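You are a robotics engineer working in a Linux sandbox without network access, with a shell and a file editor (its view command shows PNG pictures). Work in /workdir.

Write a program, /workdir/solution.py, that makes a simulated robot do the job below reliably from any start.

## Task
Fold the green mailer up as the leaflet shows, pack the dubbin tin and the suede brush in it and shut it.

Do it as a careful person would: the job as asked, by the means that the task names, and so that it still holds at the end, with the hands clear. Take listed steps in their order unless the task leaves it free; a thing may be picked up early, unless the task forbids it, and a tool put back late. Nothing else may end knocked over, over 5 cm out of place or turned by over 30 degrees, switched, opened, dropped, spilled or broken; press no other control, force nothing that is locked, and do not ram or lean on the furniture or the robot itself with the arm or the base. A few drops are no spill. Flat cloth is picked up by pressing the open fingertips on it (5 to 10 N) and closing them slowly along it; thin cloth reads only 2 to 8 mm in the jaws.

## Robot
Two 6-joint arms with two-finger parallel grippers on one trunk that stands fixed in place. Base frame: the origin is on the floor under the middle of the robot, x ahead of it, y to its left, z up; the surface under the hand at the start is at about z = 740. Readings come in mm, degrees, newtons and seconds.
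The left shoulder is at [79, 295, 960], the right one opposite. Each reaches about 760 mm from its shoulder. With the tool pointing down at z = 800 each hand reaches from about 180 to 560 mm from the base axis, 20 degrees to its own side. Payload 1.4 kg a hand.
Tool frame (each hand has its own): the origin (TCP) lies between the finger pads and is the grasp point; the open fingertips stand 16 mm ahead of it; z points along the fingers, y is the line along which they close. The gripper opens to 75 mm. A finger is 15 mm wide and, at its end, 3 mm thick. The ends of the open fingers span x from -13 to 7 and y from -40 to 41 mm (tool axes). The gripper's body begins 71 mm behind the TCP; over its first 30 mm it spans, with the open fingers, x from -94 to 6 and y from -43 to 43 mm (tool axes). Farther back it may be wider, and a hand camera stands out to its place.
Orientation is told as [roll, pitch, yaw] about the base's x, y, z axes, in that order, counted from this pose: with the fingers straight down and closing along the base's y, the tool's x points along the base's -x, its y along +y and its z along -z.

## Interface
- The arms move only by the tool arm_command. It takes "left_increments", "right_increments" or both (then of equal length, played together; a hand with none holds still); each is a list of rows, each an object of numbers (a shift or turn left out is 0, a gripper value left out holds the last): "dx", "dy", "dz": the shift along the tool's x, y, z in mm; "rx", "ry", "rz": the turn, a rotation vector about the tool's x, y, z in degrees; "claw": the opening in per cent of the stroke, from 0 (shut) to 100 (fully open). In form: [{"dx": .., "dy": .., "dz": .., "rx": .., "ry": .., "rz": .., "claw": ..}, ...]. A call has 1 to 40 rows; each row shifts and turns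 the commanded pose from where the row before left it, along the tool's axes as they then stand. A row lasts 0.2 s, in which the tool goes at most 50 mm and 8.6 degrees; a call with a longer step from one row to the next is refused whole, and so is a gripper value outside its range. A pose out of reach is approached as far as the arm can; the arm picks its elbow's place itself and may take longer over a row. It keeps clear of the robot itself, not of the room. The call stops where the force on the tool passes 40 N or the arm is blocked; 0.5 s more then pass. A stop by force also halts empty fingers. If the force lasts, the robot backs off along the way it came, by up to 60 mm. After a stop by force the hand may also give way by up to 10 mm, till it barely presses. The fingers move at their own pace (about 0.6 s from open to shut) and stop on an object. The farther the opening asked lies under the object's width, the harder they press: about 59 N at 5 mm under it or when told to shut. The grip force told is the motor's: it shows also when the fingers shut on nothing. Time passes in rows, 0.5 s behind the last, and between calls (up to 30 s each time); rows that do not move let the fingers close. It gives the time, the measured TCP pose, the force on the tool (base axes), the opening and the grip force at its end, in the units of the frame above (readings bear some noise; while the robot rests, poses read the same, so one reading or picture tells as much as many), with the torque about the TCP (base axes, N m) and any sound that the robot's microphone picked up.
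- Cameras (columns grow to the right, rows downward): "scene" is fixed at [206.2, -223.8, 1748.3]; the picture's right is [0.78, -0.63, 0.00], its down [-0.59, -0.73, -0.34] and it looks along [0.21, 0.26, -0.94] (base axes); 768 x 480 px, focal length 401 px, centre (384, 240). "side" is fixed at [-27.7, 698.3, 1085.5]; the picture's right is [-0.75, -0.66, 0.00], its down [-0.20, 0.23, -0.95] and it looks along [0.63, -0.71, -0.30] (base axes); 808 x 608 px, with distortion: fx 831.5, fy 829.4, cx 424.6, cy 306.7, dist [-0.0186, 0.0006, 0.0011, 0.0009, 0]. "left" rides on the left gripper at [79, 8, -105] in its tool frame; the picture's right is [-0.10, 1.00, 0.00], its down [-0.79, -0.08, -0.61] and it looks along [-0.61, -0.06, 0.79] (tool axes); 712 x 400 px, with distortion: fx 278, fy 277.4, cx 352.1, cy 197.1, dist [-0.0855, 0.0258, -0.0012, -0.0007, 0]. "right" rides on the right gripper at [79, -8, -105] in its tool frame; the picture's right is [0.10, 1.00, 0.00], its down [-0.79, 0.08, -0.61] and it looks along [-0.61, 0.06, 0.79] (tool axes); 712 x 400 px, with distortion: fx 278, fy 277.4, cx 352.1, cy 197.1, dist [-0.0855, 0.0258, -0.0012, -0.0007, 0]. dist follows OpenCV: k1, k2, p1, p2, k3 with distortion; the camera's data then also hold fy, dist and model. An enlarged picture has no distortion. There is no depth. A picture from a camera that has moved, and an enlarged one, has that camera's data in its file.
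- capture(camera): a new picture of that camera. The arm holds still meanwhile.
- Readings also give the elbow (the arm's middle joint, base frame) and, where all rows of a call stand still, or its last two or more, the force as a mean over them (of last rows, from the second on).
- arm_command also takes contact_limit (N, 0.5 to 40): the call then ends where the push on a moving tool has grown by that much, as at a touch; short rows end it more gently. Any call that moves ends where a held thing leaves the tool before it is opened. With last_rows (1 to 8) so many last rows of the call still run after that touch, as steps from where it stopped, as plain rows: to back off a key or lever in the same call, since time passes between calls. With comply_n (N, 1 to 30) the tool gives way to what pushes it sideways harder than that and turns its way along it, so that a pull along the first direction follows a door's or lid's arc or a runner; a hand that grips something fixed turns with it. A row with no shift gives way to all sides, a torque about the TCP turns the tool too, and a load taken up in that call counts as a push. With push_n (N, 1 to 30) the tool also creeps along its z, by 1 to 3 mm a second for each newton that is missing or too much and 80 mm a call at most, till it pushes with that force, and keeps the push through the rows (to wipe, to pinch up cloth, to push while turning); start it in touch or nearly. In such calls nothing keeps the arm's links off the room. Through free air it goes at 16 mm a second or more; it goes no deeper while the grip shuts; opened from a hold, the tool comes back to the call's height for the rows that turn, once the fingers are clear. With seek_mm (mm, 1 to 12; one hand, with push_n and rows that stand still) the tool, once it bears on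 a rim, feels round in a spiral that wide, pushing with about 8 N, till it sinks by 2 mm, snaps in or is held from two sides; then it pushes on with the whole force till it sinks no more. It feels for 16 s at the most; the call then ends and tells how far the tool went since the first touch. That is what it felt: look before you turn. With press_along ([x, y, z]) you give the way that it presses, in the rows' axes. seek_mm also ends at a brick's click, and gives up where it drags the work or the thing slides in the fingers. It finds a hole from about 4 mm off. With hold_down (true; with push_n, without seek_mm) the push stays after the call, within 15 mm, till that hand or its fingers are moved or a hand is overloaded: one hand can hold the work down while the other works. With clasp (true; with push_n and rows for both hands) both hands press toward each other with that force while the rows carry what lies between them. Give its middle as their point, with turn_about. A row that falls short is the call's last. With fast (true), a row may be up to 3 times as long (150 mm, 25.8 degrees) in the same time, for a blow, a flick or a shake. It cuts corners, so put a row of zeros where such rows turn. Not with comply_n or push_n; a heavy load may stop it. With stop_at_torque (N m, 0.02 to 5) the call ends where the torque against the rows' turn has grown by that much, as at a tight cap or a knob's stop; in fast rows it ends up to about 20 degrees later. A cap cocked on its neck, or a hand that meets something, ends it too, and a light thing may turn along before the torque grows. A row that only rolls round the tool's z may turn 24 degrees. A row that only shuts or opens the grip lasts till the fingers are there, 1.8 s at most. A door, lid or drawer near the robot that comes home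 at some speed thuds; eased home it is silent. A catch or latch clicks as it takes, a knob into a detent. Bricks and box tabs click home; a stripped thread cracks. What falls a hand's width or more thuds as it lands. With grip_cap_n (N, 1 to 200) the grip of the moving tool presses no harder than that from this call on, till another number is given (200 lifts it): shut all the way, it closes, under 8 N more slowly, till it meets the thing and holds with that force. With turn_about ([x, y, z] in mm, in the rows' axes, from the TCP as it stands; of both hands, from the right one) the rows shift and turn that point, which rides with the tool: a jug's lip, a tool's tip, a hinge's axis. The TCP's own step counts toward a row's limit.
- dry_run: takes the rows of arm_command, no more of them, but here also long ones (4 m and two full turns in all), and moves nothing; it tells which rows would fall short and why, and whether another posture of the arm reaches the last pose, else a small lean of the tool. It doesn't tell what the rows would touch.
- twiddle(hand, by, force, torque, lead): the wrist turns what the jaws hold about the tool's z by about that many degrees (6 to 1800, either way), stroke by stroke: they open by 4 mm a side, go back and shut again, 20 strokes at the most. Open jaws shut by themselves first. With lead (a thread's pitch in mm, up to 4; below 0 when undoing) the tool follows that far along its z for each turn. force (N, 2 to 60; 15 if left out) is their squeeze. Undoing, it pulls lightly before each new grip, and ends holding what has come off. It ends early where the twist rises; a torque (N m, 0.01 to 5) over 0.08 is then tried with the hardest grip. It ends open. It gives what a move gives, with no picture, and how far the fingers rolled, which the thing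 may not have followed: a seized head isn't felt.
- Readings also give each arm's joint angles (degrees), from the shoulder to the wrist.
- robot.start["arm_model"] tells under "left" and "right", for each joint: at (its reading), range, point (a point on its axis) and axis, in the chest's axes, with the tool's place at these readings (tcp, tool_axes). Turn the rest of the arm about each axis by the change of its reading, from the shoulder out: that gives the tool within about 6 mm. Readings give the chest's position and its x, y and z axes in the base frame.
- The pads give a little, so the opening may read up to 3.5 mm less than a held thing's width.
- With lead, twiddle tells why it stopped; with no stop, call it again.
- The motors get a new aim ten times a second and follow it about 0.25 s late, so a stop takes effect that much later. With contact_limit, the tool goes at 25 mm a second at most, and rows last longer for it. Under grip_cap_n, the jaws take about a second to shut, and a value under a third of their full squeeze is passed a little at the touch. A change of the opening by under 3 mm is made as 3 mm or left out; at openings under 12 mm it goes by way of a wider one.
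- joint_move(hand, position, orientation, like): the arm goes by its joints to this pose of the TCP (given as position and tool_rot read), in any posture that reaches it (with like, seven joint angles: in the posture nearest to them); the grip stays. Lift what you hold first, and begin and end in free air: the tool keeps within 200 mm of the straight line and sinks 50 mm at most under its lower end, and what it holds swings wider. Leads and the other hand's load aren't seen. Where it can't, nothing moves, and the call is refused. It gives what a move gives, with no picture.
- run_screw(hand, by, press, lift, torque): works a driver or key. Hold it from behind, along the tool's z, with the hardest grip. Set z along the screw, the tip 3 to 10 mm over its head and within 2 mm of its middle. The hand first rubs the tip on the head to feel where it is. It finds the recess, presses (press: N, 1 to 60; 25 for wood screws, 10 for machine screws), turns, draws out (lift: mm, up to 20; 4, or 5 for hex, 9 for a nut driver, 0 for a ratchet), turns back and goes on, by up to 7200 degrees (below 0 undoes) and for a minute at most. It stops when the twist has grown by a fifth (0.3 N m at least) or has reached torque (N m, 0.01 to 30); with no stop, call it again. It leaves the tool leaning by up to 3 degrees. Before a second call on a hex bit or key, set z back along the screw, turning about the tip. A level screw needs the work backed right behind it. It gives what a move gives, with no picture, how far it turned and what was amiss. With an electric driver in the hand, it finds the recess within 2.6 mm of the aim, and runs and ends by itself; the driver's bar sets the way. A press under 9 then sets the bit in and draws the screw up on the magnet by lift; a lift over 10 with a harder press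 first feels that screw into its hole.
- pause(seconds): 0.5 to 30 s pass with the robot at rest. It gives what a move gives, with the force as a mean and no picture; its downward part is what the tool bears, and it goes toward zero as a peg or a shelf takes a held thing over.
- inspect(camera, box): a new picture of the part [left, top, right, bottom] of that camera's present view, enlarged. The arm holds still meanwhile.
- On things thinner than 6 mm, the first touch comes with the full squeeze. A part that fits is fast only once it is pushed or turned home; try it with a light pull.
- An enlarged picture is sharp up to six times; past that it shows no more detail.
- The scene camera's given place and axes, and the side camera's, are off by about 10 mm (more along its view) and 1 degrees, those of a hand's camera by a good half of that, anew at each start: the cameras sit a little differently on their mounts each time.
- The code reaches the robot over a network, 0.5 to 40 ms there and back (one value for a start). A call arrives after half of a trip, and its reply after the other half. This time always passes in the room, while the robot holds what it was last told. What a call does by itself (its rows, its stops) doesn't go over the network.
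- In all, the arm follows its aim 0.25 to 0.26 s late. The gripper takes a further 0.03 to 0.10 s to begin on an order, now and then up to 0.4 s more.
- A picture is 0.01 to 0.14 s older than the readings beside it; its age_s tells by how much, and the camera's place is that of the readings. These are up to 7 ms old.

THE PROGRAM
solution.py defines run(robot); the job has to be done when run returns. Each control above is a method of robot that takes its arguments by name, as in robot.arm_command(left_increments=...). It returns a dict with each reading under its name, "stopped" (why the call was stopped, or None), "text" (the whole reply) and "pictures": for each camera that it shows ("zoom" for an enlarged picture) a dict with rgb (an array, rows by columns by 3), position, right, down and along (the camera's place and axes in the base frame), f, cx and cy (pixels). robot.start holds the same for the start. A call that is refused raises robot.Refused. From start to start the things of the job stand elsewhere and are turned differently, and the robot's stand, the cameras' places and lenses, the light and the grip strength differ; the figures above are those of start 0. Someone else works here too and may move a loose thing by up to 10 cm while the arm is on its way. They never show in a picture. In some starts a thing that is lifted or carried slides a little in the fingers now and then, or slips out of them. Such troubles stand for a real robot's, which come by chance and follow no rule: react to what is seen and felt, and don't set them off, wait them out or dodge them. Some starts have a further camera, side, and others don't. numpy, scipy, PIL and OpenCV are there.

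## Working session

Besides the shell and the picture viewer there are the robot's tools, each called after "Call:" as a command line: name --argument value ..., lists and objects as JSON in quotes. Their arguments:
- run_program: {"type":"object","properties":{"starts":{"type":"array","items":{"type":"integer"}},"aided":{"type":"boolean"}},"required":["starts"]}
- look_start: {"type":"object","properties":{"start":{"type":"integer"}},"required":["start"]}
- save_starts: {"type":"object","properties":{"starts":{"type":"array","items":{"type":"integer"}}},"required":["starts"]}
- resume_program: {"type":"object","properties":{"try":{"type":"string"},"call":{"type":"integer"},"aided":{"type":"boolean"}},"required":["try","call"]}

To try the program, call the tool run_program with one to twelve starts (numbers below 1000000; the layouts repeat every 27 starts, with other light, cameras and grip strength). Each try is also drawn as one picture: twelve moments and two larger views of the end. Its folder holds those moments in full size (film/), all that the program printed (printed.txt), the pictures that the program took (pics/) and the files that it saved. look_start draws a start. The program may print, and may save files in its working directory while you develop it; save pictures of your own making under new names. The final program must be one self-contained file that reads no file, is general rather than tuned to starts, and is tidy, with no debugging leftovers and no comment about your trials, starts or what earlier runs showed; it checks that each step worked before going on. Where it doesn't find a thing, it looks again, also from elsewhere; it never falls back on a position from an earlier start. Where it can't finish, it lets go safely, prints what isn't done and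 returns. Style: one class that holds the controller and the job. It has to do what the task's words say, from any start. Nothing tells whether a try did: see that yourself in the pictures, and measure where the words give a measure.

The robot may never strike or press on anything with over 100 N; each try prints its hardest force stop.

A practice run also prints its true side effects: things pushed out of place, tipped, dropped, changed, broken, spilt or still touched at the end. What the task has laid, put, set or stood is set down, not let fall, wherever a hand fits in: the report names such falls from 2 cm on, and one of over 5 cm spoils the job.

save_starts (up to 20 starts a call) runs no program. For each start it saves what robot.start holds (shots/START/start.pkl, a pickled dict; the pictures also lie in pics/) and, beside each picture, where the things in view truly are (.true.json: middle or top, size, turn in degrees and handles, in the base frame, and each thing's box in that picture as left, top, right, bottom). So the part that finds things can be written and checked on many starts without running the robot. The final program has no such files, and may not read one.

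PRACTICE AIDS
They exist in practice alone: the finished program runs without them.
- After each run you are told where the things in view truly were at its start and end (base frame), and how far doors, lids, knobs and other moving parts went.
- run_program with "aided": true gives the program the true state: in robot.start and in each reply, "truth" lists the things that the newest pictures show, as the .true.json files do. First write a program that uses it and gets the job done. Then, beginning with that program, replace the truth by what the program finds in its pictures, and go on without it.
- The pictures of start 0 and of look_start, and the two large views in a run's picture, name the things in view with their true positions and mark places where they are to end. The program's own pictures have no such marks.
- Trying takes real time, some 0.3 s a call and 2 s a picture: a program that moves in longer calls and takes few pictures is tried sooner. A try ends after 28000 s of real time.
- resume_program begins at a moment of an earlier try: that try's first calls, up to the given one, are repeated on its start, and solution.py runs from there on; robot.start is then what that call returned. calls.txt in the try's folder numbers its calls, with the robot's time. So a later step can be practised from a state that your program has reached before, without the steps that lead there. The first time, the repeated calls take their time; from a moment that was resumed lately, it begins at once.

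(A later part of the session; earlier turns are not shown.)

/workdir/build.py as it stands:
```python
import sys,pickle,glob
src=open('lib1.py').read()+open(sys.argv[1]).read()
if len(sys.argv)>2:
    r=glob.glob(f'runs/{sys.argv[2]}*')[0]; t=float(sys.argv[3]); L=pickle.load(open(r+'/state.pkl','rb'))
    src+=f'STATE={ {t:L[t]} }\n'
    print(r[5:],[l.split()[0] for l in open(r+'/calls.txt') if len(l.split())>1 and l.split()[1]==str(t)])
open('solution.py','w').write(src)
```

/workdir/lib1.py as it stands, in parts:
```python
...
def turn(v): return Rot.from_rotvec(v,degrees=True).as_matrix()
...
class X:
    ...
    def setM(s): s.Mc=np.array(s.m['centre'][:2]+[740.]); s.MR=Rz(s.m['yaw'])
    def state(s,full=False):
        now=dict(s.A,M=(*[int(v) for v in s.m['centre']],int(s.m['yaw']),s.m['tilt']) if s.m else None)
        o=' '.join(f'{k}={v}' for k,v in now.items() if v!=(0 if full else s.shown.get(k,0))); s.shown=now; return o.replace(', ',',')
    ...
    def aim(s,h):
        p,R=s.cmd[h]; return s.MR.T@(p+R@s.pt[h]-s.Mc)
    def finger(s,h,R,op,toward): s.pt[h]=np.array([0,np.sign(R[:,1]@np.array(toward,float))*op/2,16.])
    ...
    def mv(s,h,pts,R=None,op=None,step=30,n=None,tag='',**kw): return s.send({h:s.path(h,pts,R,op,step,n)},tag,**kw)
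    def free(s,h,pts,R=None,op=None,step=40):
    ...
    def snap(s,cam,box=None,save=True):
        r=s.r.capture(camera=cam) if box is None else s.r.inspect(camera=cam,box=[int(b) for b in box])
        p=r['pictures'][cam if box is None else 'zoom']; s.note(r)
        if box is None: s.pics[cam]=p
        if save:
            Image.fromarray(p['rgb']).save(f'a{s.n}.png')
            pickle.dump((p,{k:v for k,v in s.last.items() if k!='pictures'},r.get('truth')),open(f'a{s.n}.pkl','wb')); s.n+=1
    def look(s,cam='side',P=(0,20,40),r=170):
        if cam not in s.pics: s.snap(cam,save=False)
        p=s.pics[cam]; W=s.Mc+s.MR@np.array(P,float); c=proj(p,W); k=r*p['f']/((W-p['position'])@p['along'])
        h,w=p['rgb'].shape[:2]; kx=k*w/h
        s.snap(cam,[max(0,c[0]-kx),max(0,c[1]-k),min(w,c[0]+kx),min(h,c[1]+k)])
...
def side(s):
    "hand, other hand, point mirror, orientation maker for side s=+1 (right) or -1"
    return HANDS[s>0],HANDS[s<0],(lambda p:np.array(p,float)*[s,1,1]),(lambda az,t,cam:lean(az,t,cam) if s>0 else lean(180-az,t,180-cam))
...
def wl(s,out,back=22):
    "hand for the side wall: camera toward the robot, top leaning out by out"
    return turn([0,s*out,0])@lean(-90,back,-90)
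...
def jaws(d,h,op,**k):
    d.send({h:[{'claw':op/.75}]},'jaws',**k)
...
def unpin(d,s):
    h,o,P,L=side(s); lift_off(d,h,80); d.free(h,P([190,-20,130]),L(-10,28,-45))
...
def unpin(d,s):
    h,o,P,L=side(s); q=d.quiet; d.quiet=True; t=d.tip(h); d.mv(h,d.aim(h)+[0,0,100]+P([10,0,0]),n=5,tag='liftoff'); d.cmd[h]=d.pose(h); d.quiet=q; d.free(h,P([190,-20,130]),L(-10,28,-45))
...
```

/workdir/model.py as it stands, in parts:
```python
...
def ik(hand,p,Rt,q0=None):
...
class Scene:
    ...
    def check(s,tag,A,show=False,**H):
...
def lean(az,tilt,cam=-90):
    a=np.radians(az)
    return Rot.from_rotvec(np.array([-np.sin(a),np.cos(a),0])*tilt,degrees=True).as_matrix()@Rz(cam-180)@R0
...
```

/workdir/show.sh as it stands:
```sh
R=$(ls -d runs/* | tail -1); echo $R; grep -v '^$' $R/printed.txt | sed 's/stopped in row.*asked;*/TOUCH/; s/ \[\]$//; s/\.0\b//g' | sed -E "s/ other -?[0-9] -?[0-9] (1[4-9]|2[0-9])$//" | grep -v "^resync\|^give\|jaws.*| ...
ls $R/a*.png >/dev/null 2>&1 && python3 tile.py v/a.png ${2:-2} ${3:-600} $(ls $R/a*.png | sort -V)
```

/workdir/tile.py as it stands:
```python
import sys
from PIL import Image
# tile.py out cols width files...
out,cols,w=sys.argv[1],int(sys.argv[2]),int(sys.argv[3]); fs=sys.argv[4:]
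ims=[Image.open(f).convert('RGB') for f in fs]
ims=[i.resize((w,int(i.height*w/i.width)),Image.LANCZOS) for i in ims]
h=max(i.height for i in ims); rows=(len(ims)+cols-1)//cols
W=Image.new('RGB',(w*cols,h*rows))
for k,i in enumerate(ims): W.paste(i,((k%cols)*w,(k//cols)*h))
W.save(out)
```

Call:
resume_program --try "051_start1" --call 241 --aided true

```text
start 1: the program ran to its end; ended at 489 s after 71 calls; force stops 0; side effects: none; picture: runs/052_start1/film.png
truly, at the start (base frame, mm): green mailer middle [440.0, 87.0, 741.0], turned -177.0 degrees; dubbin tin middle [496.0, 318.0, 750.0], turned -97.0 degrees; green mailer inside top [440.0, 83.0, 743.0], turned -177.0 degrees; suede brush middle [582.0, -161.0, 752.0], turned -90.0 degrees; boot stud middle [458.0, -550.0, 870.0], turned -90.0 degrees; scrap tray middle [410.0, -415.0, 752.0], turned -90.0 degrees; worn stud middle [502.0, -550.0, 866.0], turned -90.0 degrees; green mailer tuck flap middle [453.0, -140.0, 741.0], turned to -0.0 degrees (shut 90.0, open 0.0); green mailer right lid wing middle [355.0, -74.0, 741.0], turned to 0.0 degrees (shut 90.0, open 0.0); green mailer right front ear middle [328.0, 157.0, 741.0], turned to -0.0 degrees (shut 90.0, open 0.0); green mailer lid middle [449.0, -67.0, 741.0], turned to -0.0 degrees (shut 90.0, open 0.0)
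truly, at the end (base frame, mm): green mailer middle [432.0, -8.0, 741.0], turned -92.0 degrees; dubbin tin middle [496.0, 318.0, 750.0], turned -97.0 degrees; green mailer inside top [436.0, -9.0, 743.0], turned -92.0 degrees; suede brush middle [582.0, -161.0, 752.0], turned -90.0 degrees; green mailer right inner wall middle [429.0, -103.0, 798.0], turned to 45.0 degrees (shut 90.0, open 0.0); green mailer right wall top middle [429.0, -126.0, 784.0], turned to 55.7 degrees (shut 90.0, open 0.0); green mailer right lid wing middle [491.0, -105.0, 843.0], turned to -1.5 degrees (shut 90.0, open 0.0); green mailer right front ear middle [398.0, -93.0, 765.0], turned to 89.1 degrees (shut 90.0, open 0.0); green mailer right outer wall middle [429.0, -112.0, 761.0], turned to 52.2 degrees (shut 90.0, open 0.0); green mailer right back ear middle [461.0, -95.0, 765.0], turned to 87.5 degrees (shut 90.0, open 0.0); green mailer lid middle [493.0, -10.0, 842.0], turned to -4.2 degrees (shut 90.0, open 0.0); green mailer front wall middle [378.0, -7.0, 766.0], turned to 88.1 degrees (shut 90.0, open 0.0); green mailer back wall middle [486.0, -10.0, 766.0], turned to 87.9 degrees (shut 90.0, open 0.0); green mailer left lid wing middle [496.0, 84.0, 843.0], turned to -0.8 degrees (shut 90.0, open 0.0); green mailer tuck flap middle [503.0, -11.0, 914.0], turned to -7.1 degrees (shut 90.0, open 0.0); green mailer left wall top middle [435.0, 77.0, 791.0], turned to 80.5 degrees (shut 90.0, open 0.0)
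truly, parts that move: green mailer tuck flap turns from 90 (shut) to 0 (open) degrees: -0 at the start, -7.1 to -0 on the way, -7.1 at the end; green mailer right lid wing turns from 90 (shut) to 0 (open) degrees: 0 at the start, -1.5 to 0 on the way, -1.5 at the end; green mailer right front ear turns from 90 (shut) to 0 (open) degrees: -0 at the start, -0 to 90.5 on the way, 89.1 at the end; green mailer lid turns from 90 (shut) to 0 (open) degrees: -0 at the start, -4.3 to -0 on the way, -4.2 at the end; green mailer left wall top turns from 90 (shut) to 0 (open) degrees: 77.9 at the start, 77.9 to 80.5 on the way, 80.5 at the end; green mailer right back ear turns from 90 (shut) to 0 (open) degrees: 87.5 at the start, 87.4 to 90 on the way, 87.5 at the end; green mailer left inner wall turns from 90 (shut) to 0 (open) degrees: 101.1 at the start, 98.6 to 101.8 on the way, 98.6 at the end; green mailer left outer wall turns from 90 (shut) to 0 (open) degrees: 89.5 at the start, 89.5 to 90.5 on the way, 89.5 at the end
```

```bash
cd /workdir && sh show.sh
```

```text
runs/052_start1
restored
[397.4] jaws l at -191 -20 130.8 e(1 -0 -1) F(0 1 0) op0 | F=88 B=88 lid=-2 lfe=89 rfe=88 lbe=89 rbe=87 LO=90 LT=80 LI=99 lw=-1 tuck=-6 M=(432,-9,741,-92,0) 
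[408.8] hold l at -38 -4 0.8 e(-15 -18 -13) F(-2 -3 25) op0 | lid=-3 M=(433,-10,741,-92,0) 
[415.8] touch r at 196 2 3.3 e(2 -2 -13) F(1 -2 0) op75 |  stopped i
[417.6] load r at 185 2 3.1 e(-11 -2 -1) F(5 -4 4) op75 |  
[420.5] lift r at 165 2 42.3 e(-17 -2 3) F(4 -1 0) op75 | RO=6 RT=30 RI=18 
[421.6] pre r at 141 3 45 e(-9 -3 0) F(3 -2 1) op75 | RO=8 RT=56 RI=17 
[423.1] pre r at 115 3 37.1 e(-7 -3 -1) F(3 -1 2) op75 | RO=4 RT=106 RI=15 
[428] off r at 204 5 49.1 e(1 -5 1) F(-0 2 -1) op75 | RO=0 RT=60 RI=6 
[434]  r at 171 9 89.6 e(4 -9 0) F(-0 0 -0) op0 | rw=-2 
[439.2] down r at 142 -5 21.8 e(0 5 1) F(-0 1 1) op44 |  
[443.4] grip r at 139 0 22.7 e(3 -0 0) F(1 2 1) op3 | RO=2 RT=67 RI=8 
[444.7] up r at 131 1 44.9 e(3 -1 3) F(0 2 -4) op3 | RO=26 RT=53 RI=4 
[446.4] up r at 97 1 69.1 e(1 -1 2) F(3 -1 -4) op3 | RO=71 RT=26 RI=0 M=(434,-10,742,-92,0) 
[452.8] jaws r at 97 -0 69.5 e(1 0 1) F(0 0 -0) op30 | RO=48 RT=49 RI=5 M=(434,-10,741,-92,0) 
[453.8] rel r at 108 1 110.6 e(5 -1 5) F(-0 0 -2) op30 | RO=39 RT=50 
[454.9]  r at 185 -4 93.6 e(-5 4 6) F(0 2 0) op48 | lid=-4 
[461.7] a r at 116 -4 38.6 e(2 4 -1) F(2 -2 2) op48 | RO=70 RT=74 RI=7 
[463] b r at 87 -4 38.6 e(-0 4 -1) F(3 -2 1) op48 | rfe=89 rbe=89 RO=89 RT=68 RI=8 
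[464.1] c r at 86 -0 34.5 e(8 0 -3) F(1 -2 1) op44 | rfe=90 rbe=90 RO=90 RT=88 RI=9 
[465.1] d r at 86 2 30 e(10 -2 -4) F(1 -2 4) op38 | RT=100 RI=20 
[466.6] e r at 87 3 18.3 e(9 -3 -2) F(-0 -2 3) op26 | RT=99 RI=55 
[467.4] f r at 85 3 16.8 e(10 -3 -8) F(2 -5 17) op24 | RI=58 
[469.5] pinch r at 75 3 17.4 e(10 -3 -7) F(2 -3 18) op21 | RT=87 RI=74 
[471.5] jaws r at 76 4 19.1 e(9 -4 -9) F(1 0 2) op20 | rfe=89 rbe=89 RO=89 RT=85 RI=79 
[473.1] up r at 78 2 29 e(7 -2 1) F(-1 1 -0) op21 | RO=88 RT=87 RI=73 
[475.6] soft r at 77 1 29.9 e(8 -1 0) F(-1 3 0) op17 | rfe=90 rbe=90 RO=90 RT=82 RI=81 
[476.4] down r at 77 1 29.5 e(8 -1 -3) F(-1 1 2) op17 |  
[477.6] down r at 78 1 27.9 e(7 -1 -6) F(2 -5 10) op17 | RI=82 
[478.3] down r at 78 1 26.8 e(7 -1 -9) F(3 -6 20) op17 |  
[479.1] down r at 79 1 25.5 e(6 -1 -12) F(3 -7 28) op17 |  
[479.8] down r at 79 0 22.5 e(6 -0 -12) F(3 -6 29) op17 |  
[480.5] down r at 80 -0 19.3 e(5 0 -13) F(3 -7 30) op17 | RT=81 
[482.7] jaws r at 77 3 26.8 e(8 -3 -21) F(-0 -1 1) op26 | rfe=89 rbe=89 RO=88 RT=80 RI=75 
[483.8] up r at 77 2 88.6 e(8 -2 1) F(-1 0 -0) op26 | RO=52 RT=56 RI=45 
END F=88 B=88 lid=-4 lfe=89 rfe=89 lbe=89 rbe=88 LO=90 LT=80 LI=99 RO=52 RT=56 lw=-1 RI=45 rw=-2 tuck=-7 M=(432,-8,741,-92,0)
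```

View /workdir/v/a.png

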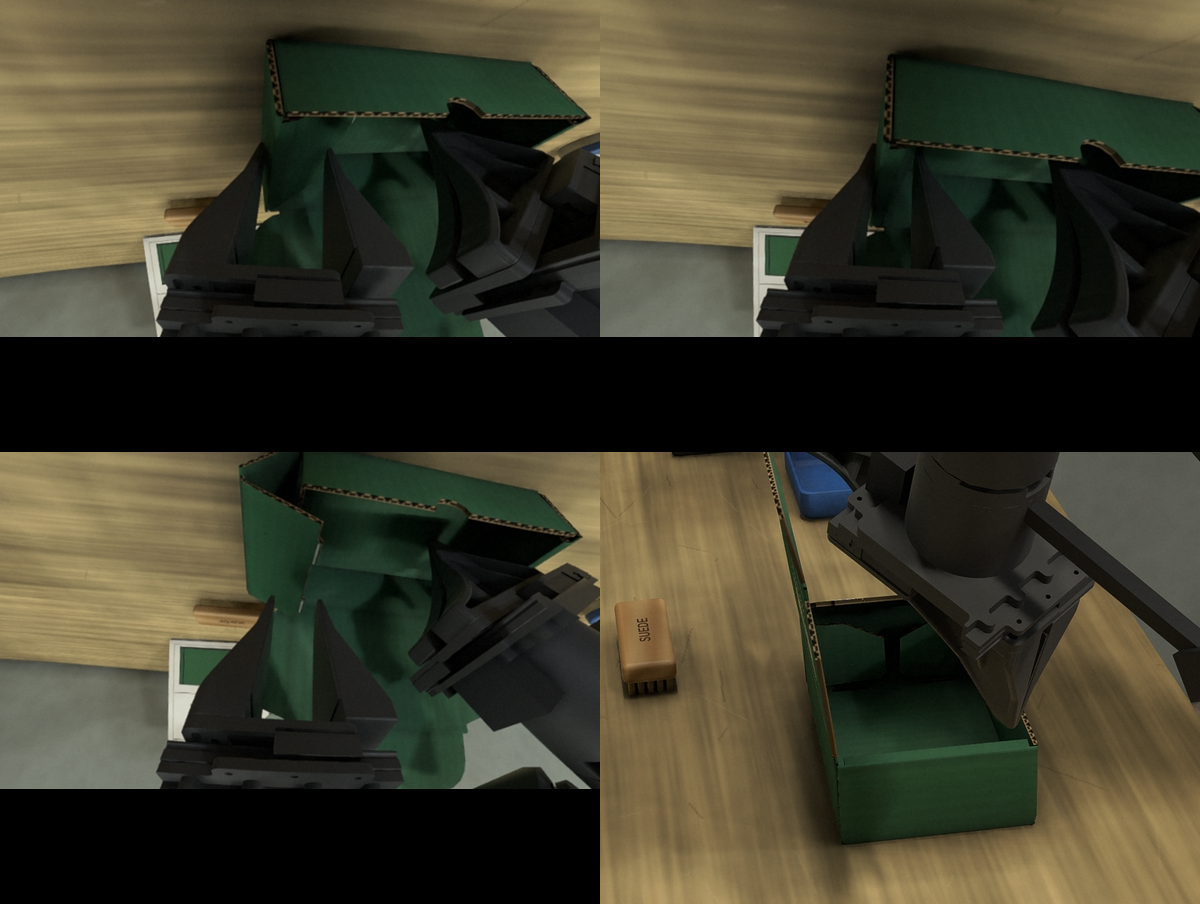

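```bash
cd /workdir
cat > e5.py <<'E'
def go(d):
    s=1; h,o,P,L=side(s); d.snap(h,save=False); d.setM()
    def go(x,z,t,op,tag,**k):
        R=wl(s,t); d.finger(h,R,op,(s,0,0)); d.mv(h,P([x,0,z]),R,op,step=8,tag=tag,**k)
    go(96,26,9,40,'d'); go(96,16,2,36,'e'); go(95,9,0,34,'f'); d.snap(h)
    d.pt[h]=TIP; d.mv(h,P([85,0,12]),op=0,n=6,grip_cap_n=45,tag='pinch')
    d.mv(h,P([85,0,16]),n=3,tag='pull')
    jaws(d,h,16); d.mv(h,P([85,0,26]),n=3,tag='up'); d.mv(h,d.aim(h),op=0,n=6,grip_cap_n=18,tag='soft')
    for i in range(6):
        d.mv(h,d.aim(h)+[0,0,-4],n=1,tag='down')
        if 'heard' in d.last: break
    jaws(d,h,26); d.mv(h,P([85,0,90]),tag='up'); d.snap(h); d.free(h,P([190,-20,130])); unpin(d,-1); d.look('side',(0,0,60),130)
E
python3 build.py e5.py 052 464.1
```

```text
052_start1 ['289']
```

Call:
resume_program --try "052_start1" --call 289 --aided true

```text
start 1: the program ran to its end; ended at 488 s after 22 calls; force stops 0; side effects: none; picture: runs/053_start1/film.png
truly, at the start (base frame, mm): green mailer middle [440.0, 87.0, 741.0], turned -177.0 degrees; dubbin tin middle [496.0, 318.0, 750.0], turned -97.0 degrees; green mailer inside top [440.0, 83.0, 743.0], turned -177.0 degrees; suede brush middle [582.0, -161.0, 752.0], turned -90.0 degrees; boot stud middle [458.0, -550.0, 870.0], turned -90.0 degrees; scrap tray middle [410.0, -415.0, 752.0], turned -90.0 degrees; worn stud middle [502.0, -550.0, 866.0], turned -90.0 degrees; green mailer tuck flap middle [453.0, -140.0, 741.0], turned to -0.0 degrees (shut 90.0, open 0.0); green mailer right lid wing middle [355.0, -74.0, 741.0], turned to 0.0 degrees (shut 90.0, open 0.0); green mailer right front ear middle [328.0, 157.0, 741.0], turned to -0.0 degrees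 (shut 90.0, open 0.0); green mailer lid middle [449.0, -67.0, 741.0], turned to -0.0 degrees (shut 90.0, open 0.0)
truly, at the end (base frame, mm): green mailer middle [432.0, -8.0, 741.0], turned -91.0 degrees; dubbin tin middle [496.0, 318.0, 750.0], turned -97.0 degrees; green mailer inside top [436.0, -8.0, 743.0], turned -91.0 degrees; suede brush middle [582.0, -161.0, 752.0], turned -90.0 degrees; green mailer left lid wing middle [493.0, 85.0, 844.0], turned to -0.8 degrees (shut 90.0, open 0.0); green mailer right lid wing middle [489.0, -104.0, 844.0], turned to -1.5 degrees (shut 90.0, open 0.0); green mailer right wall top middle [430.0, -93.0, 791.0], turned to 80.1 degrees (shut 90.0, open 0.0); green mailer left wall top middle [434.0, 77.0, 791.0], turned to 80.5 degrees (shut 90.0, open 0.0); green mailer right outer wall middle [430.0, -96.0, 766.0], turned to 89.5 degrees (shut 90.0, open 0.0); green mailer right front ear middle [399.0, -92.0, 765.0], turned to 89.5 degrees (shut 90.0, open 0.0); green mailer right inner wall middle [430.0, -89.0, 768.0], turned to 98.9 degrees (shut 90.0, open 0.0); green mailer left outer wall middle [434.0, 81.0, 766.0], turned to 89.5 degrees (shut 90.0, open 0.0); green mailer left front ear middle [403.0, 78.0, 765.0], turned to 89.5 degrees (shut 90.0, open 0.0); green mailer left inner wall middle [434.0, 73.0, 768.0], turned to 98.6 degrees (shut 90.0, open 0.0); green mailer right back ear middle [461.0, -94.0, 765.0], turned to 89.5 degrees (shut 90.0, open 0.0); green mailer left back ear middle [465.0, 76.0, 765.0], turned to 89.5 degrees (shut 90.0, open 0.0)
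truly, parts that move: green mailer tuck flap turns from 90 (shut) to 0 (open) degrees: -0 at the start, -7.1 to -0 on the way, -7.1 at the end; green mailer right lid wing turns from 90 (shut) to 0 (open) degrees: 0 at the start, -2.6 to 0 on the way, -1.5 at the end; green mailer right front ear turns from 90 (shut) to 0 (open) degrees: -0 at the start, -0 to 90.5 on the way, 89.5 at the end; green mailer lid turns from 90 (shut) to 0 (open) degrees: -0 at the start, -6.6 to -0 on the way, -4 at the end; green mailer left wall top turns from 90 (shut) to 0 (open) degrees: 80.4 at the start, 80.4 to 80.5 on the way, 80.5 at the end; green mailer right back ear turns from 90 (shut) to 0 (open) degrees: 87.5 at the start, 87.4 to 90 on the way, 89.5 at the end; green mailer left inner wall turns from 90 (shut) to 0 (open) degrees: 98.6 at the start, 98.6 to 98.6 on the way, 98.6 at the end; green mailer right outer wall turns from 90 (shut) to 0 (open) degrees: 0.5 at the start, 0.4 to 90.5 on the way, 89.5 at the end
```

```bash
cd /workdir && sh show.sh
```

```text
runs/053_start1
restored
[465.6] d r at 87 1 29.8 e(9 -1 -4) F(2 -2 3) op39 | F=88 B=88 lfe=89 rfe=90 lbe=89 rbe=90 LO=90 LT=80 LI=99 RO=90 RT=99 RI=20 rw=-2 lid=-4 M=(434,-10,741,-92,0) 
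[467] e r at 89 2 17.9 e(7 -2 -2) F(-1 0 2) op36 | RI=47 rw=-3 lid=-6 
[468.3] f r at 87 2 11.7 e(8 -2 -3) F(1 -1 2) op33 | RI=52 rw=-2 lid=-7 
[470.4] pinch r at 81 3 12.4 e(4 -3 -0) F(-1 2 2) op9 | RT=73 RI=107 lid=-5 
[471.5] pull r at 81 4 13.7 e(4 -4 2) F(-1 2 -6) op9 | M=(434,-10,742,-92,0) 
[473.2] jaws r at 81 3 12.6 e(4 -3 3) F(0 -0 0) op16 | rfe=89 rbe=89 RT=78 RI=101 M=(434,-10,741,-92,0) 
[474.4] up r at 83 0 23.8 e(2 -0 2) F(0 -0 -2) op16 | lid=-4 
[476.5] soft r at 81 -0 25.2 e(4 0 1) F(-1 1 0) op9 | rfe=90 rbe=90 RI=103 M=(434,-10,742,-92,0) 
[477.2] down r at 81 -1 24 e(4 1 -2) F(2 -4 3) op9 | M=(434,-10,741,-92,0) 
[477.9] down r at 82 -1 22.9 e(3 1 -5) F(3 -5 11) op9 |  
[478.6] down r at 81 -1 22.1 e(4 1 -8) F(2 -5 18) op9 | RI=102 
[479.4] down r at 82 -1 21.3 e(3 1 -11) F(2 -6 26) op9 | RT=80 RI=101  heard: click, click
[481.8] jaws r at 81 -0 24.3 e(4 0 -14) F(-0 -0 0) op26 | F=89 B=89 lfe=90 rbe=89 RI=99 
[482.9] up r at 82 3 87.4 e(3 -3 3) F(0 -1 -0) op26 |  
END F=89 B=89 lfe=90 rfe=90 lbe=89 rbe=90 LO=90 LT=80 LI=99 RO=90 RT=80 RI=99 rw=-2 lid=-4 lw=-1 tuck=-7 M=(432,-8,741,-91,0)
```

```bash
cd /workdir
cat model.py; cat m1.py | head -20; ls v | head -60; python3 - <<'E'
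import json,glob
for s in range(27):
    T={t['name']:t for t in json.load(open(glob.glob(f'shots/{s}/pics/*scene.true.json')[0]))} if isinstance(json.load(open(glob.glob(f'shots/{s}/pics/*scene.true.json')[0])),list) else None
    if T is None: print(json.load(open(glob.glob(f'shots/{s}/pics/*scene.true.json')[0])).keys()); break
    f=lambda n:(*[int(v) for v in T[n]['centre'][:2]],int(T[n]['yaw'])) if n in T else None
    print(s,f('green mailer'),f('dubbin tin'),f('suede brush'),'edge',f('scrap tray') and f('scrap tray')[0]-160,'end',f('scrap tray') and f('scrap tray')[1]+830)
E
```

```text
"""offline kinematics, geometry and viewer"""
import numpy as np, pickle, cv2
from scipy.spatial import ConvexHull
from lib0 import *
def mir(p): return [(-x,y) for x,y in p][::-1]
def flip(p): return [(x,-y) for x,y in p][::-1]
EAR=[(84.8,56.5),(129.6,56.5),(133.4,60.5),(133.4,83.4),(108.7,97.7),(84.8,99)]
WING=[(76.8,105.3),(84,106.6),(89,109.5),(97,116.2),(106,128.5),(116.6,148.3),(116.6,185.1),(76.8,199.5)]
def rect(x0,x1,y0,y1): return [(x0,y0),(x1,y0),(x1,y1),(x0,y1)]
TK=[(72.3,206.1),(72.3,228),(70.7,235),(66.2,242),(59,247),(51,248.5)]
P={'base':(None,None,None,rect(-88.2,88.2,-53.5,53.5)),
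 'F':('base',(0,-53.5),(-1,0),rect(-84.8,84.8,-101,-53.5)),
 'B':('base',(0,53.5),(1,0),rect(-84.8,84.8,53.5,102.6)),
 'lid':('B',(0,102.6),(1,0),rect(-76.8,76.8,102.6,206.1)),
 'tuck':('lid',(0,206.1),(1,0),TK+mir(TK))}
for s,l,m in((1,'r',lambda p:p),(-1,'l',mir)):
    L=l.upper(); ax=(0,-s)
    P[l+'fe']=('F',(s*84.8,0),ax,m(flip(EAR))); P[l+'be']=('B',(s*84.8,0),ax,m(EAR))
    P[L+'O']=('base',(s*88.2,0),ax,m(rect(88.2,137.3,-54,54)))
    P[L+'T']=(L+'O',(s*137.3,0),ax,m(rect(137.3,144,-50.2,50.2)))
    P[L+'I']=(L+'T',(s*144,0),ax,m([(144,-49.7),(189.8,-47),(189.8,47),(144,49.7)]))
    P[l+'w']=('lid',(s*76.8,0),ax,m(WING))
def fk_panels(A):
    T={'base':(np.eye(3),np.zeros(3))}
    for k,(par,pv,ax,poly) in P.items():
        if par is None: continue
        R=Rot.from_rotvec(np.array([*ax,0.])*A.get(k,0),degrees=True).as_matrix(); c=np.array([*pv,1.5])
        Rp,tp=T[par]; T[k]=(Rp@R,Rp@(c-R@c)+tp)
    return T
def onpanel(A,k,x,y,z=1.5):
    R,t=fk_panels(A)[k]; return R@np.array([x,y,z],float)+t
def mailer_parts(A,Mc,MR):
    out={}
    for k,(R,t) in fk_panels(A).items():
        v=np.array([(x,y,z) for x,y in P[k][3] for z in(0,3)],float)
        out[k]=(v@R.T+t)@MR.T+Mc
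    return out
def box(x0,x1,y0,y1,z0,z1): return np.array([(x,y,z) for x in(x0,x1) for y in(y0,y1) for z in(z0,z1)],float)
def cyl(a,b,r,n=10):
    a=np.array(a,float);b=np.array(b,float);F=frame(b-a,[.31,.52,.8]);t=np.arange(n)*2*np.pi/n
    c=r*(np.cos(t)[:,None]*F[:,0]+np.sin(t)[:,None]*F[:,1]); return np.vstack([a+c,b+c])
# finger cross-sections: z, xmin, xmax, thickness
FS=[(16,-7,5,2.6),(-8,-29,6,7),(-34,-54,6,17),(-50,-92,6,23),(-60,-94,6,23)]
def gripper_parts(op,hand):
    o={}
    for s in(1,-1):
        for i in range(len(FS)-1):
            o[f'f{"+" if s>0 else "-"}{i}']=np.array([(x,s*(op/2+y),z) for z,x0,x1,t in FS[i:i+2] for x in(x0,x1) for y in(0,t)],float)
    o['body']=box(-94,6,-41,41,-86,-60)
    o['motor']=cyl((-44,0,-86),(-44,0,-200),30); o['plug']=box(-94,-72,-20,20,-112,-86)
    cy=8 if hand=='left' else -8
    Rc=np.array([[-.1,1,0],[-.79,-.08,-.61],[-.61,-.06,.79]])
    o['cam']=box(-13,13,-13,13,-26,0)@Rc+[79,cy,-105]
    o['stalk']=cyl((-20,0,-122),(82,cy,-116),6,4)
    return o
AM=pickle.load(open('/workdir/shots/0/start.pkl','rb'))['arm_model']
def fk(hand,q):
    m=AM[hand]; R=np.eye(3); t=np.array([0,0,960.]); Ts=[]
    for i in range(7):
        if i!=2:
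            r=Rot.from_rotvec(unit(m['axis'][i])*(q[i]-m['at'][i]),degrees=True).as_matrix(); c=np.array(m['point'][i])
            t=R@(c-r@c)+t; R=R@r
        Ts.append((R,t))
    return R@m['tcp']+t,R@np.array(m['tool_axes']).T,Ts
J=[0,1,3,4,5,6]
def ik(hand,p,Rt,q0=None):
    m=AM[hand]; q=np.array(m['at'] if q0 is None else q0,float); lo,hi=np.array(m['range']).T; lo[3]=20
    for it in range(150):
        pp,R,Ts=fk(hand,q)
        e=np.r_[p-pp,150*Rot.from_matrix(Rt@R.T).as_rotvec()]
        if np.linalg.norm(e)<.3: break
        Jm=np.zeros((6,6))
        for k,i in enumerate(J):
            a=Ts[i][0]@m['axis'][i]; c=Ts[i][0]@m['point'][i]+Ts[i][1]
            Jm[:,k]=np.r_[np.cross(a,pp-c),150*a]
        dq=np.degrees(np.linalg.solve(Jm.T@Jm+25*np.eye(6),Jm.T@e)); dq*=min(1,15/max(abs(dq).max(),1e-9))
        q[J]+=dq; q=np.clip(q,lo,hi)
    return q,np.linalg.norm(e)
def arm_parts(hand,p,R,op,q0=None):
    q,e=ik(hand,p,R,q0); m=AM[hand]; _,_,Ts=fk(hand,q)
    c=[Ts[i][0]@m['point'][i]+Ts[i][1] for i in range(7)]; a=[Ts[i][0]@m['axis'][i] for i in range(7)]
    o={k:v@R.T+p for k,v in gripper_parts(op,hand).items()}
    up=unit(np.cross(c[4]-c[3],a[3]))
    o['upper']=cyl(c[1],c[3],38); o['fore']=cyl(c[3]+up*50*np.sign(up[2]),c[4],36); o['wp']=cyl(c[4]-a[4]*38,c[4]+a[4]*38,36)
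    w=c[5]-a[5]*((c[5]-c[4])@a[5]); dr=unit(c[5]-w)
    o['wy']=cyl(w+dr*25,w+dr*85,32); o['wl']=cyl(c[4]+dr*20,w+dr*45,30)
    return o,q,e
def dist(A,B,it=40):
    "distance of two convex point sets (Gilbert); 0 if they overlap"
    v=A.mean(0)-B.mean(0)
    for _ in range(it):
        w=A[np.argmin(A@v)]-B[np.argmax(B@v)]; dv=v-w; n=dv@dv
        if n<1e-9 or v@dv<.05*np.linalg.norm(v): break
        v=v-dv*min(1,v@dv/n)
        if v@v<.01: return 0.
    u=unit(v); return max(0,(A@u).min()-(B@u).max(),np.linalg.norm(v)-1.5)
def nearest(a,b,lim=60,skip=()):
    out=[]
    for k,A in a.items():
        ra=np.linalg.norm(A-A.mean(0),axis=1).max()
        for l,B in b.items():
            if l in skip or k in skip: continue
            if np.linalg.norm(A.mean(0)-B.mean(0))-ra-np.linalg.norm(B-B.mean(0),axis=1).max()>lim: continue
            out.append((round(float(dist(A,B))),k,l))
    return sorted(o for o in out if o[0]<lim)
def render(parts,eye,at,f=900,size=(500,400),up=(0,0,1)):
    eye=np.array(eye,float); z=unit(np.array(at)-eye); x=unit(np.cross(z,up)); y=np.cross(z,x)
    W,H=size; im=np.full((H,W,3),235,np.uint8); zb=np.zeros((H,W)); U,V=np.meshgrid(np.arange(W),np.arange(H))
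    for v,col in parts:
        c=(v-eye)@np.stack([x,y,z],1)
        if c[:,2].min()<20: continue
        uv=c[:,:2]/c[:,2:]*f+[W/2,H/2]; h=ConvexHull(c)
        for s,eq in zip(h.simplices,h.equations):
            if eq[3]<=0: continue
            m=np.zeros((H,W),np.uint8); cv2.fillConvexPoly(m,np.round(uv[s]*8).astype(np.int32),1,shift=3); m=m>0
            iz=-(eq[0]*(U[m]-W/2)/f+eq[1]*(V[m]-H/2)/f+eq[2])/eq[3]; iz=np.clip(iz,1/c[s,2].max(),1/c[s,2].min())
            ok=iz>zb[m]; yy,xx=V[m][ok],U[m][ok]; zb[yy,xx]=iz[ok]
            im[yy,xx]=np.array(col)*(.55+.45*abs(eq[:3]@unit([.4,.7,.6])))
    return im
class Scene:
    def __init__(s,xc=420,yc=0,yaw=-90): s.Mc=np.array([xc,yc,740.]); s.MR=Rz(yaw); s.ims=[]
    def check(s,tag,A,show=False,**H):
        mp=mailer_parts(A,s.Mc,s.MR); arms={}; txt=tag
        for h,(p,R,op,*pt) in H.items():
            Rw=s.MR@R; arms[h],q,e=arm_parts(h,s.Mc+s.MR@np.array(p,float)-Rw@(pt[0] if pt else TIP),Rw,op)
            low=min((v[:,2].min()-740,k) for k,v in arms[h].items() if k[:2] not in('f+','f-'))
            seen=set(); nn=[]
            for d_,a,b in nearest(arms[h],mp,15):
                if (a[:2],b) not in seen: seen.add((a[:2],b)); nn.append(f'{a}/{b}:{d_}')
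            txt+=f"\n  {h[0]} q={np.round(q[J]).astype(int)} {'UNREACH %.0f'%e if e>1 else ''} low={low[0]:.0f}{low[1]} "+' '.join(nn)
            bm=nearest(arms[h],{'beam':box(-60,130,-480,480,850,900)},30,('upper',))
            if bm: txt+=f' BEAM{bm[0]}'
        if len(arms)==2: txt+=f"\n  LR {nearest(arms['left'],arms['right'])[:2]}"
        print(txt)
        if show:
            parts=[(v,(60,170,90)) for v in mp.values()]+[(v,(220,130,130) if h=='left' else (130,150,230)) for h in arms for v in arms[h].values()]
            c=s.Mc+[0,0,70]
            im=np.hstack([render(parts,c+e,c,1500,(420,330),up) for e,up in(([-1300,0,350],(0,0,1)),([0,-1300,250],(0,0,1)),([0,0,1500],(1,0,0)))])
            cv2.putText(im,tag,(5,18),0,.6,(0,0,0),2); s.ims.append(im); cv2.imwrite('/workdir/v/m.png',np.vstack(s.ims)[...,::-1])
def lean(az,tilt,cam=-90):
    a=np.radians(az)
    return Rot.from_rotvec(np.array([-np.sin(a),np.cos(a),0])*tilt,degrees=True).as_matrix()@Rz(cam-180)@R0
def fpt(R,op,t): return np.array([0,np.sign(R[:,1]@np.array(t,float))*op/2,16.])
from model import *
S=Scene(420,0,-90); A=dict(F=84,B=78,lid=-2)
H=((-30,0,3),lean(190,32,180),0)
def ear(sy,a,r,z): # finger behind the ear
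    a=np.radians(a); y0=56.5 if sy<0 else 58
    return (84.8+r*np.cos(a)+5*np.sin(a),sy*(y0-r*np.sin(a)+5*np.cos(a)),z)
for a in(-10,45,90,145):
    S.check(f'front {a}',dict(A,rfe=max(a,0)),a==145,left=H,right=(ear(-1,a,32,14),lean(0,40,0),0))
for a,az,t in((-15,0,45),(45,-10,42),(90,-25,42),(145,-35,42)):
    S.check(f'back {a}',dict(A,rfe=85,rbe=max(a,0)),a in(-15,145),left=H,right=(ear(1,a,32,14),lean(az,t,0),0))
a.png
b.png
m.png
rect.png
scenes0.png
scenes1.png
scenes2.png
dict_keys(['time_s', 'things'])
```

```bash
cd /workdir && python3 - <<'E'
import json,glob
for s in range(27):
    T={t['name']:t for t in json.load(open(glob.glob(f'shots/{s}/pics/*scene.true.json')[0]))['things']}
    f=lambda n:(*[int(v) for v in T[n]['centre'][:2]],int(T[n]['yaw'])) if n in T else None
    print(s,f('green mailer'),f('dubbin tin'),f('suede brush'),'edge',f('scrap tray') and f('scrap tray')[0]-160,'end',f('scrap tray') and f('scrap tray')[1]+830)
E
cat > m2.py <<'E'
from model import *
def wl(s,out,back=22): return turn([0,s*out,0])@lean(-90,back,-90)
S=Scene(432,-8,-91); A=dict(F=89,B=89,lid=-4,tuck=-7,lfe=90,rfe=90,lbe=90,rbe=90,LO=90,LT=80,LI=99,RO=90,RT=80,RI=99)
S.check('brush',A,False,right=((40,2,10),wl(1,0,25),40))
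S.check('tin',A,False,left=((-30,5,10),wl(1,0,22),64))
for az,t,cam in((-90,30,-90),(-90,30,180),(-120,35,180),(-110,40,150)):
  H=((-45,-53,25),lean(az,t,cam if cam!=-90 else 180),3)
  S.check(f'wing {az} {t}',dict(A,rw=150),False,left=H,right=((48,35,92),lean(-30,58,-120),0))
for t in (0,45,90,105):
  a=np.radians(t); p=np.array([0,58,154])+12*np.array([0,-np.sin(a),np.cos(a)])
  S.check(f'tuck {t}',dict(A,rw=85,lw=85,tuck=t),t in(105,),right=(p,lean(-90,t,0),3))
for th,t in ((45,45),(45,90),(5,85),(30,105)):
  a=np.radians(t); b=np.radians(th); p=np.array([0,53.5-103.5*np.cos(b),50.6+103.5*np.sin(b)])+12*np.array([0,-np.sin(a),np.cos(a)])
  S.check(f'lid {th} {t}',dict(A,rw=88,lw=88,lid=90-th,tuck=t-90+th),th==5,right=(p,lean(-90,t,0),3))
E
python3 m2.py
```

```text
0 (410, 142, -117) (665, 304, 159) (561, -125, 64) edge 300 end 465
1 (440, 87, -177) (496, 318, -97) (582, -161, -90) edge 250 end 415
2 (326, 71, -83) (312, 375, 137) (415, -179, -58) edge 200 end 465
3 (409, -19, -72) (561, 219, -41) (511, -292, 37) edge 300 end 365
4 (490, 136, 170) (405, 355, -71) (610, -246, 65) edge 300 end 465
5 (386, -54, -80) (326, 242, -58) (597, -214, 134) edge 250 end 365
6 (378, -49, -82) (581, 160, 137) (308, -274, 98) edge None end None
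7 (534, 79, 55) (557, 266, 29) (499, -259, 17) edge None end None
8 (512, 58, 162) (473, 245, -123) (463, -315, 24) edge None end None
9 (351, 6, -82) (469, 288, 106) (564, -205, 164) edge 250 end 365
10 (419, 41, -50) (478, 305, -70) (341, -263, -125) edge None end None
11 (534, 54, 115) (502, 359, 91) (398, -181, -105) edge None end None
12 (414, -31, -26) (442, 298, -42) (374, -230, 81) edge None end None
13 (435, 10, -22) (471, 350, 112) (552, -140, 55) edge 300 end 465
14 (458, -176, 146) (502, 88, -32) (588, -410, -96) edge 300 end 265
15 (433, -43, -120) (546, 235, -28) (588, -262, 76) edge 300 end 365
16 (426, -37, -123) (502, 208, 141) (398, -275, -14) edge 250 end 365
17 (461, 112, -84) (424, 363, 48) (735, -163, 153) edge 350 end 415
18 (408, 117, 176) (359, 303, 141) (345, -264, 162) edge None end None
19 (471, -83, -62) (547, 172, 180) (557, -362, 46) edge 250 end 265
20 (483, 79, -71) (496, 295, -64) (718, -239, -62) edge 350 end 365
21 (450, -53, -130) (385, 248, 51) (494, -333, -58) edge 300 end 365
22 (520, -183, 61) (460, 161, -26) (380, -391, -115) edge 250 end 265
23 (437, 53, -113) (413, 266, 80) (481, -257, -98) edge None end None
24 (382, -163, -75) (288, 195, -170) (364, -394, -99) edge 200 end 265
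25 (389, -166, -31) (628, 278, -144) (340, -330, -101) edge None end None
26 (428, 93, -41) (424, 408, 121) (330, -187, 165) edge None end NoneTraceback (most recent call last):
  File "/workdir/m2.py", line 4, in <module>
    S.check('brush',A,False,right=((40,2,10),wl(1,0,25),40))
                                             ~~^^^^^^^^
  File "/workdir/m2.py", line 2, in wl
    def wl(s,out,back=22): return turn([0,s*out,0])@lean(-90,back,-90)
                                  ^^^^
NameError: name 'turn' is not defined
```

```bash
cd /workdir && cat >> model.py <<'E'
def turn(v): return Rot.from_rotvec(v,degrees=True).as_matrix()
def wl(s,out,back=22): return turn([0,s*out,0])@lean(-90,back,-90)
E
python3 m2.py
```

```text
brush
  r q=[ 37  42 100  18 105  35]  low=74cam f-3/rw:2 f-2/RI:3 f-2/lid:4 body/rw:5 f-1/RT:5 f+2/lid:7 f-0/base:7 f+0/base:9 body/lid:10 f-1/RO:10 f-1/rfe:10
tin
  l q=[ 38  47  90  26 103  35]  low=78body f+2/lid:0 f+2/lw:0 f-2/lid:2 f+1/LI:4 f+2/LT:4 body/lid:5 body/lw:6 f+0/base:7 f+1/LO:9 plug/lid:9 f+1/lfe:10 f-0/base:10 wy/tuck:12 f+1/lbe:13
wing -90 30
  l q=[ 53  37 112  12 113 -42]  low=70body f+0/F:0 f-0/F:3
  r q=[ 14  34 123 -25  53  62]  low=98body f+0/rw:1 f-0/rw:1 f+0/lid:7 f-0/lid:9
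  LR [(21, 'wy', 'cam'), (38, 'wy', 'stalk')]
wing -90 30
  l q=[ 53  37 112  12 113 -42]  low=70body f+0/F:0 f-0/F:3
  r q=[ 14  34 123 -25  53  62]  low=98body f+0/rw:1 f-0/rw:1 f+0/lid:7 f-0/lid:9
  LR [(21, 'wy', 'cam'), (38, 'wy', 'stalk')]
wing -120 35
  l q=[ 48  29 129 -11 100 -46]  low=65body f+0/F:0 f-0/F:2
  r q=[ 14  34 123 -25  53  62]  low=98body f+0/rw:1 f-0/rw:1 f+0/lid:7 f-0/lid:9
  LR []
wing -110 40
  l q=[ 54  32 134 -21 110 -74]  low=47body f+0/F:0 f-0/F:1
  r q=[ 14  34 123 -25  53  62]  low=98body f+0/rw:1 f-0/rw:1 f+0/lid:7 f-0/lid:9
  LR []
tuck 0
  r q=[ 38  85  20  88  90 -51] UNREACH 191 low=111wy wl/tuck:0 wy/lid:0 wy/lw:0 wy/tuck:0 f-0/tuck:1 wl/lid:2 wl/lw:4 wp/tuck:4 f+0/tuck:8 fore/tuck:13 f-0/lid:14
tuck 45
  r q=[ 49  34  89  24 123 -50]  low=187body f-0/tuck:0 f+0/tuck:7
tuck 90
  r q=[ 55  52 116 -78 146 -90]  low=113body f-0/tuck:0 f+0/tuck:3
tuck 105
  r q=[  54   70  108  -88  143 -110] UNREACH 91 low=33wp f-0/tuck:1 f+0/tuck:2
lid 45 45
  r q=[ 58  29 104  19 127 -41]  low=157body f-0/tuck:0 f+0/tuck:4
lid 45 90
  r q=[ 65  56 124 -88 156 -90] UNREACH 4 low=83body f-0/tuck:0 f+0/tuck:3
lid 5 85
  r q=[ 69  62 123 -80 160 -76]  low=26body f-0/tuck:0 f+1/tuck:3 f+0/F:13 BEAM(27, 'wp', 'beam')
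lid 30 105
  r q=[  66   82  117  -88  154 -118] UNREACH 180 low=-32wp f-0/tuck:0 f+0/tuck:3
```

View /workdir/v/m.png

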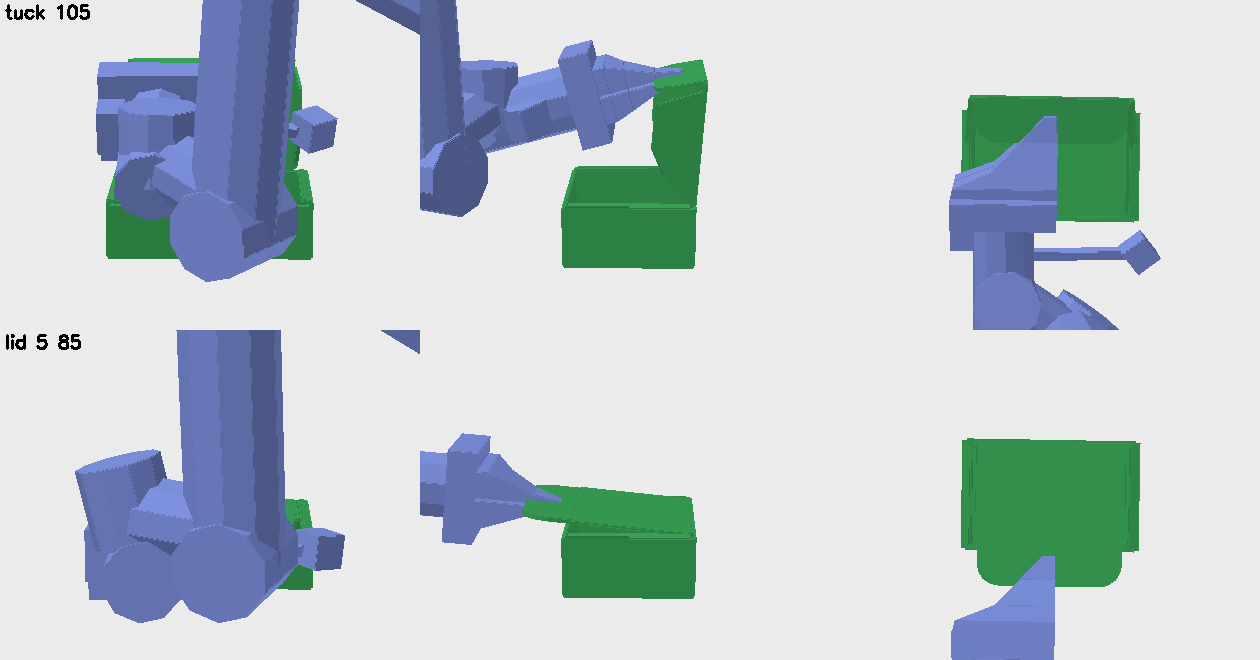

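```bash
cd /workdir && cat > m2.py <<'E'
from model import *
S=Scene(432,-8,-91); A=dict(F=89,B=89,lid=-4,tuck=-7,lfe=90,rfe=90,lbe=90,rbe=90,LO=90,LT=80,LI=99,RO=90,RT=80,RI=99)
S.check('brush',A,False,right=((36,5,12),wl(1,0,33),42))
S.check('tin',A,False,left=((-28,8,10),wl(1,0,33),62))
S.check('wing',dict(A,rw=150),False,left=((-85,-20,30),wl(-1,0,35),9),right=((50,45,88),lean(-32,58,-122),0))
S.check('wing2',dict(A,rw=88,lw=0),False,right=((85,-20,30),wl(-1,0,35),9),left=((-102,83,88),lean(212,58,302),0))
for t in (15,25,35):
  for sk in (0,20):
    a=np.radians(t); p=np.array([10,62,154])+14*np.array([0,-np.sin(a),np.cos(a)])
    S.check(f'tuck {t} {sk}',dict(A,rw=85,lw=85,tuck=t),False,right=(p,lean(-90,t,0)@turn([0,-sk,0]),3))
for th,t in ((100,88),(100,95),(40,85),(40,92)):
  for sk in (0,20):
    a=np.radians(t); b=np.radians(th); p=np.array([10,53.5-103.5*np.cos(b),50.6+103.5*np.sin(b)])+14*np.array([0,-np.sin(a),np.cos(a)])
    S.check(f'lid {th} {t} {sk}',dict(A,rw=88,lw=88,lid=90-th,tuck=t-90+th),False,right=(p,lean(-90,t,0)@turn([0,-sk,0]),3))
S.check('push',dict(A,rw=88,lw=88,lid=70,tuck=112),True,right=((0,-44,64),lean(-90,55,0),0),left=((-15,60,42),lean(180,58,-90),0))
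print(lean(-90,30,0)@turn([0,-20,0]))
for t in (0,10,20):
  for az in (-90,90): print(t,az,ik('right',np.array([582,-161,765.]),turn([0,-t,0])@lean(az,33,az))[1].round())
E
python3 m2.py
```

```text
brush
  r q=[ 39  39 107   8 111  35]  low=58cam f-2/RI:5 f-2/RT:6 f-0/base:9 f+0/base:10 f-1/rfe:11 f-2/RO:11 f-2/rw:12 f-2/lid:13
tin
  l q=[ 41  42 102  10 111  35]  low=56cam f+2/LI:3 f+2/LT:4 f+0/base:7 f+1/lfe:9 f+2/LO:9 f+2/lw:9 f-0/base:9 f+2/lid:11 f-2/lid:13
wing
  l q=[ 38  29 120   1 110  32]  low=71cam f+0/LO:0 f-0/LI:0 f+1/LT:1 f-1/LT:1 f-0/lfe:2 f+0/lfe:3 f+1/LI:6 f-0/LO:6 f-1/F:10 f+1/F:11
  r q=[ 13  35 122 -26  54  63]  low=94body f+0/rw:0 f-0/rw:0 f+0/lid:1 f-0/lid:3
  LR []
wing2
  r q=[ 36  28 123   0 110  32]  low=71cam f+0/RI:0 f-0/RO:0 f+1/RT:1 f-1/RT:1 f+0/rfe:2 f-0/rfe:3 f+2/rw:4 f+0/RO:6 f-1/RI:6 f+1/F:10 f-1/F:11 f-2/rw:11 body/rw:13
  l q=[  7  41 109 -15  48  56]  low=94body f-1/lw:4 f+1/lw:5
  LR []
tuck 15 0
  r q=[ 40  57  34  77 100 -50]  low=188upper f-0/tuck:0 f+0/tuck:4
tuck 15 20
  r q=[ 34  37  70  49  82 -56]  low=197upper f-0/tuck:0 f+0/tuck:4 f+0/lid:14 f-0/lid:14
tuck 25 0
  r q=[ 43  44  61  56 107 -49]  low=194upper f-0/tuck:0 f+0/tuck:4
tuck 25 20
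  r q=[ 37  29  86  33  88 -56]  low=201upper f-0/tuck:0 f+0/tuck:4 f+0/lid:14 f-0/lid:14
tuck 35 0
  r q=[ 45  37  78  39 115 -49]  low=198upper f-0/tuck:0 f+0/tuck:4
tuck 35 20
  r q=[ 39  24  99  17  95 -58]  low=199body f-0/tuck:0 f+0/tuck:4 f+0/lid:14 f-0/lid:14
lid 100 88 0
  r q=[ 53  50 117 -73 144 -87]  low=115body f+0/tuck:2 f-0/tuck:2
lid 100 88 20
  r q=[ 47  46 131 -85 118 -88]  low=114body f+1/tuck:0 f-1/tuck:0 f+0/lid:14 f-0/lid:14
lid 100 95 0
  r q=[ 53  58 114 -88 144 -97] UNREACH 8 low=89wp f+0/tuck:2 f-0/tuck:2 f+0/lid:14
lid 100 95 20
  r q=[ 47  54 129 -88 118 -94] UNREACH 43 low=92wp f+1/tuck:0 f-1/tuck:0 f+0/lid:13 f-0/lid:14
lid 40 85 0
  r q=[ 65  49 128 -75 156 -79]  low=84body f-0/tuck:0 f+0/tuck:4
lid 40 85 20
  r q=[ 61  48 143 -88 132 -84] UNREACH 28 low=84body f-0/tuck:0 f+1/tuck:2 BEAM(27, 'wp', 'beam')
lid 40 92 0
  r q=[ 65  60 125 -88 156 -94] UNREACH 37 low=68wp f-0/tuck:0 f+0/tuck:3
lid 40 92 20
  r q=[ 61  58 143 -88 132 -92] UNREACH 98 low=71body f-0/tuck:0 f+1/tuck:2 BEAM(22, 'wp', 'beam')
push
  r q=[ 62  39 116  -7 137 -41]  low=74body f-0/tuck:3 f+0/tuck:4
  l q=[16 63 72 22 35 27]  low=48body f+2/lid:1 f+0/B:2 f-0/B:2 f-0/lid:4 f+2/LT:5 f+2/lw:5 f+2/LI:6 body/LO:7 f+2/LO:8 body/LT:9 f+2/lbe:10 body/B:11 body/LI:13 body/lbe:13
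  LR [(52, 'cam', 'f-2'), (52, 'cam', 'f-3')]
[[ 0.9  0.  -0.3]
 [ 0.2 -0.9  0.5]
 [-0.3 -0.5 -0.8]]
0 -90 0.0
0 90 180.0
10 -90 0.0
10 90 24.0
20 -90 0.0
20 90 0.0
```

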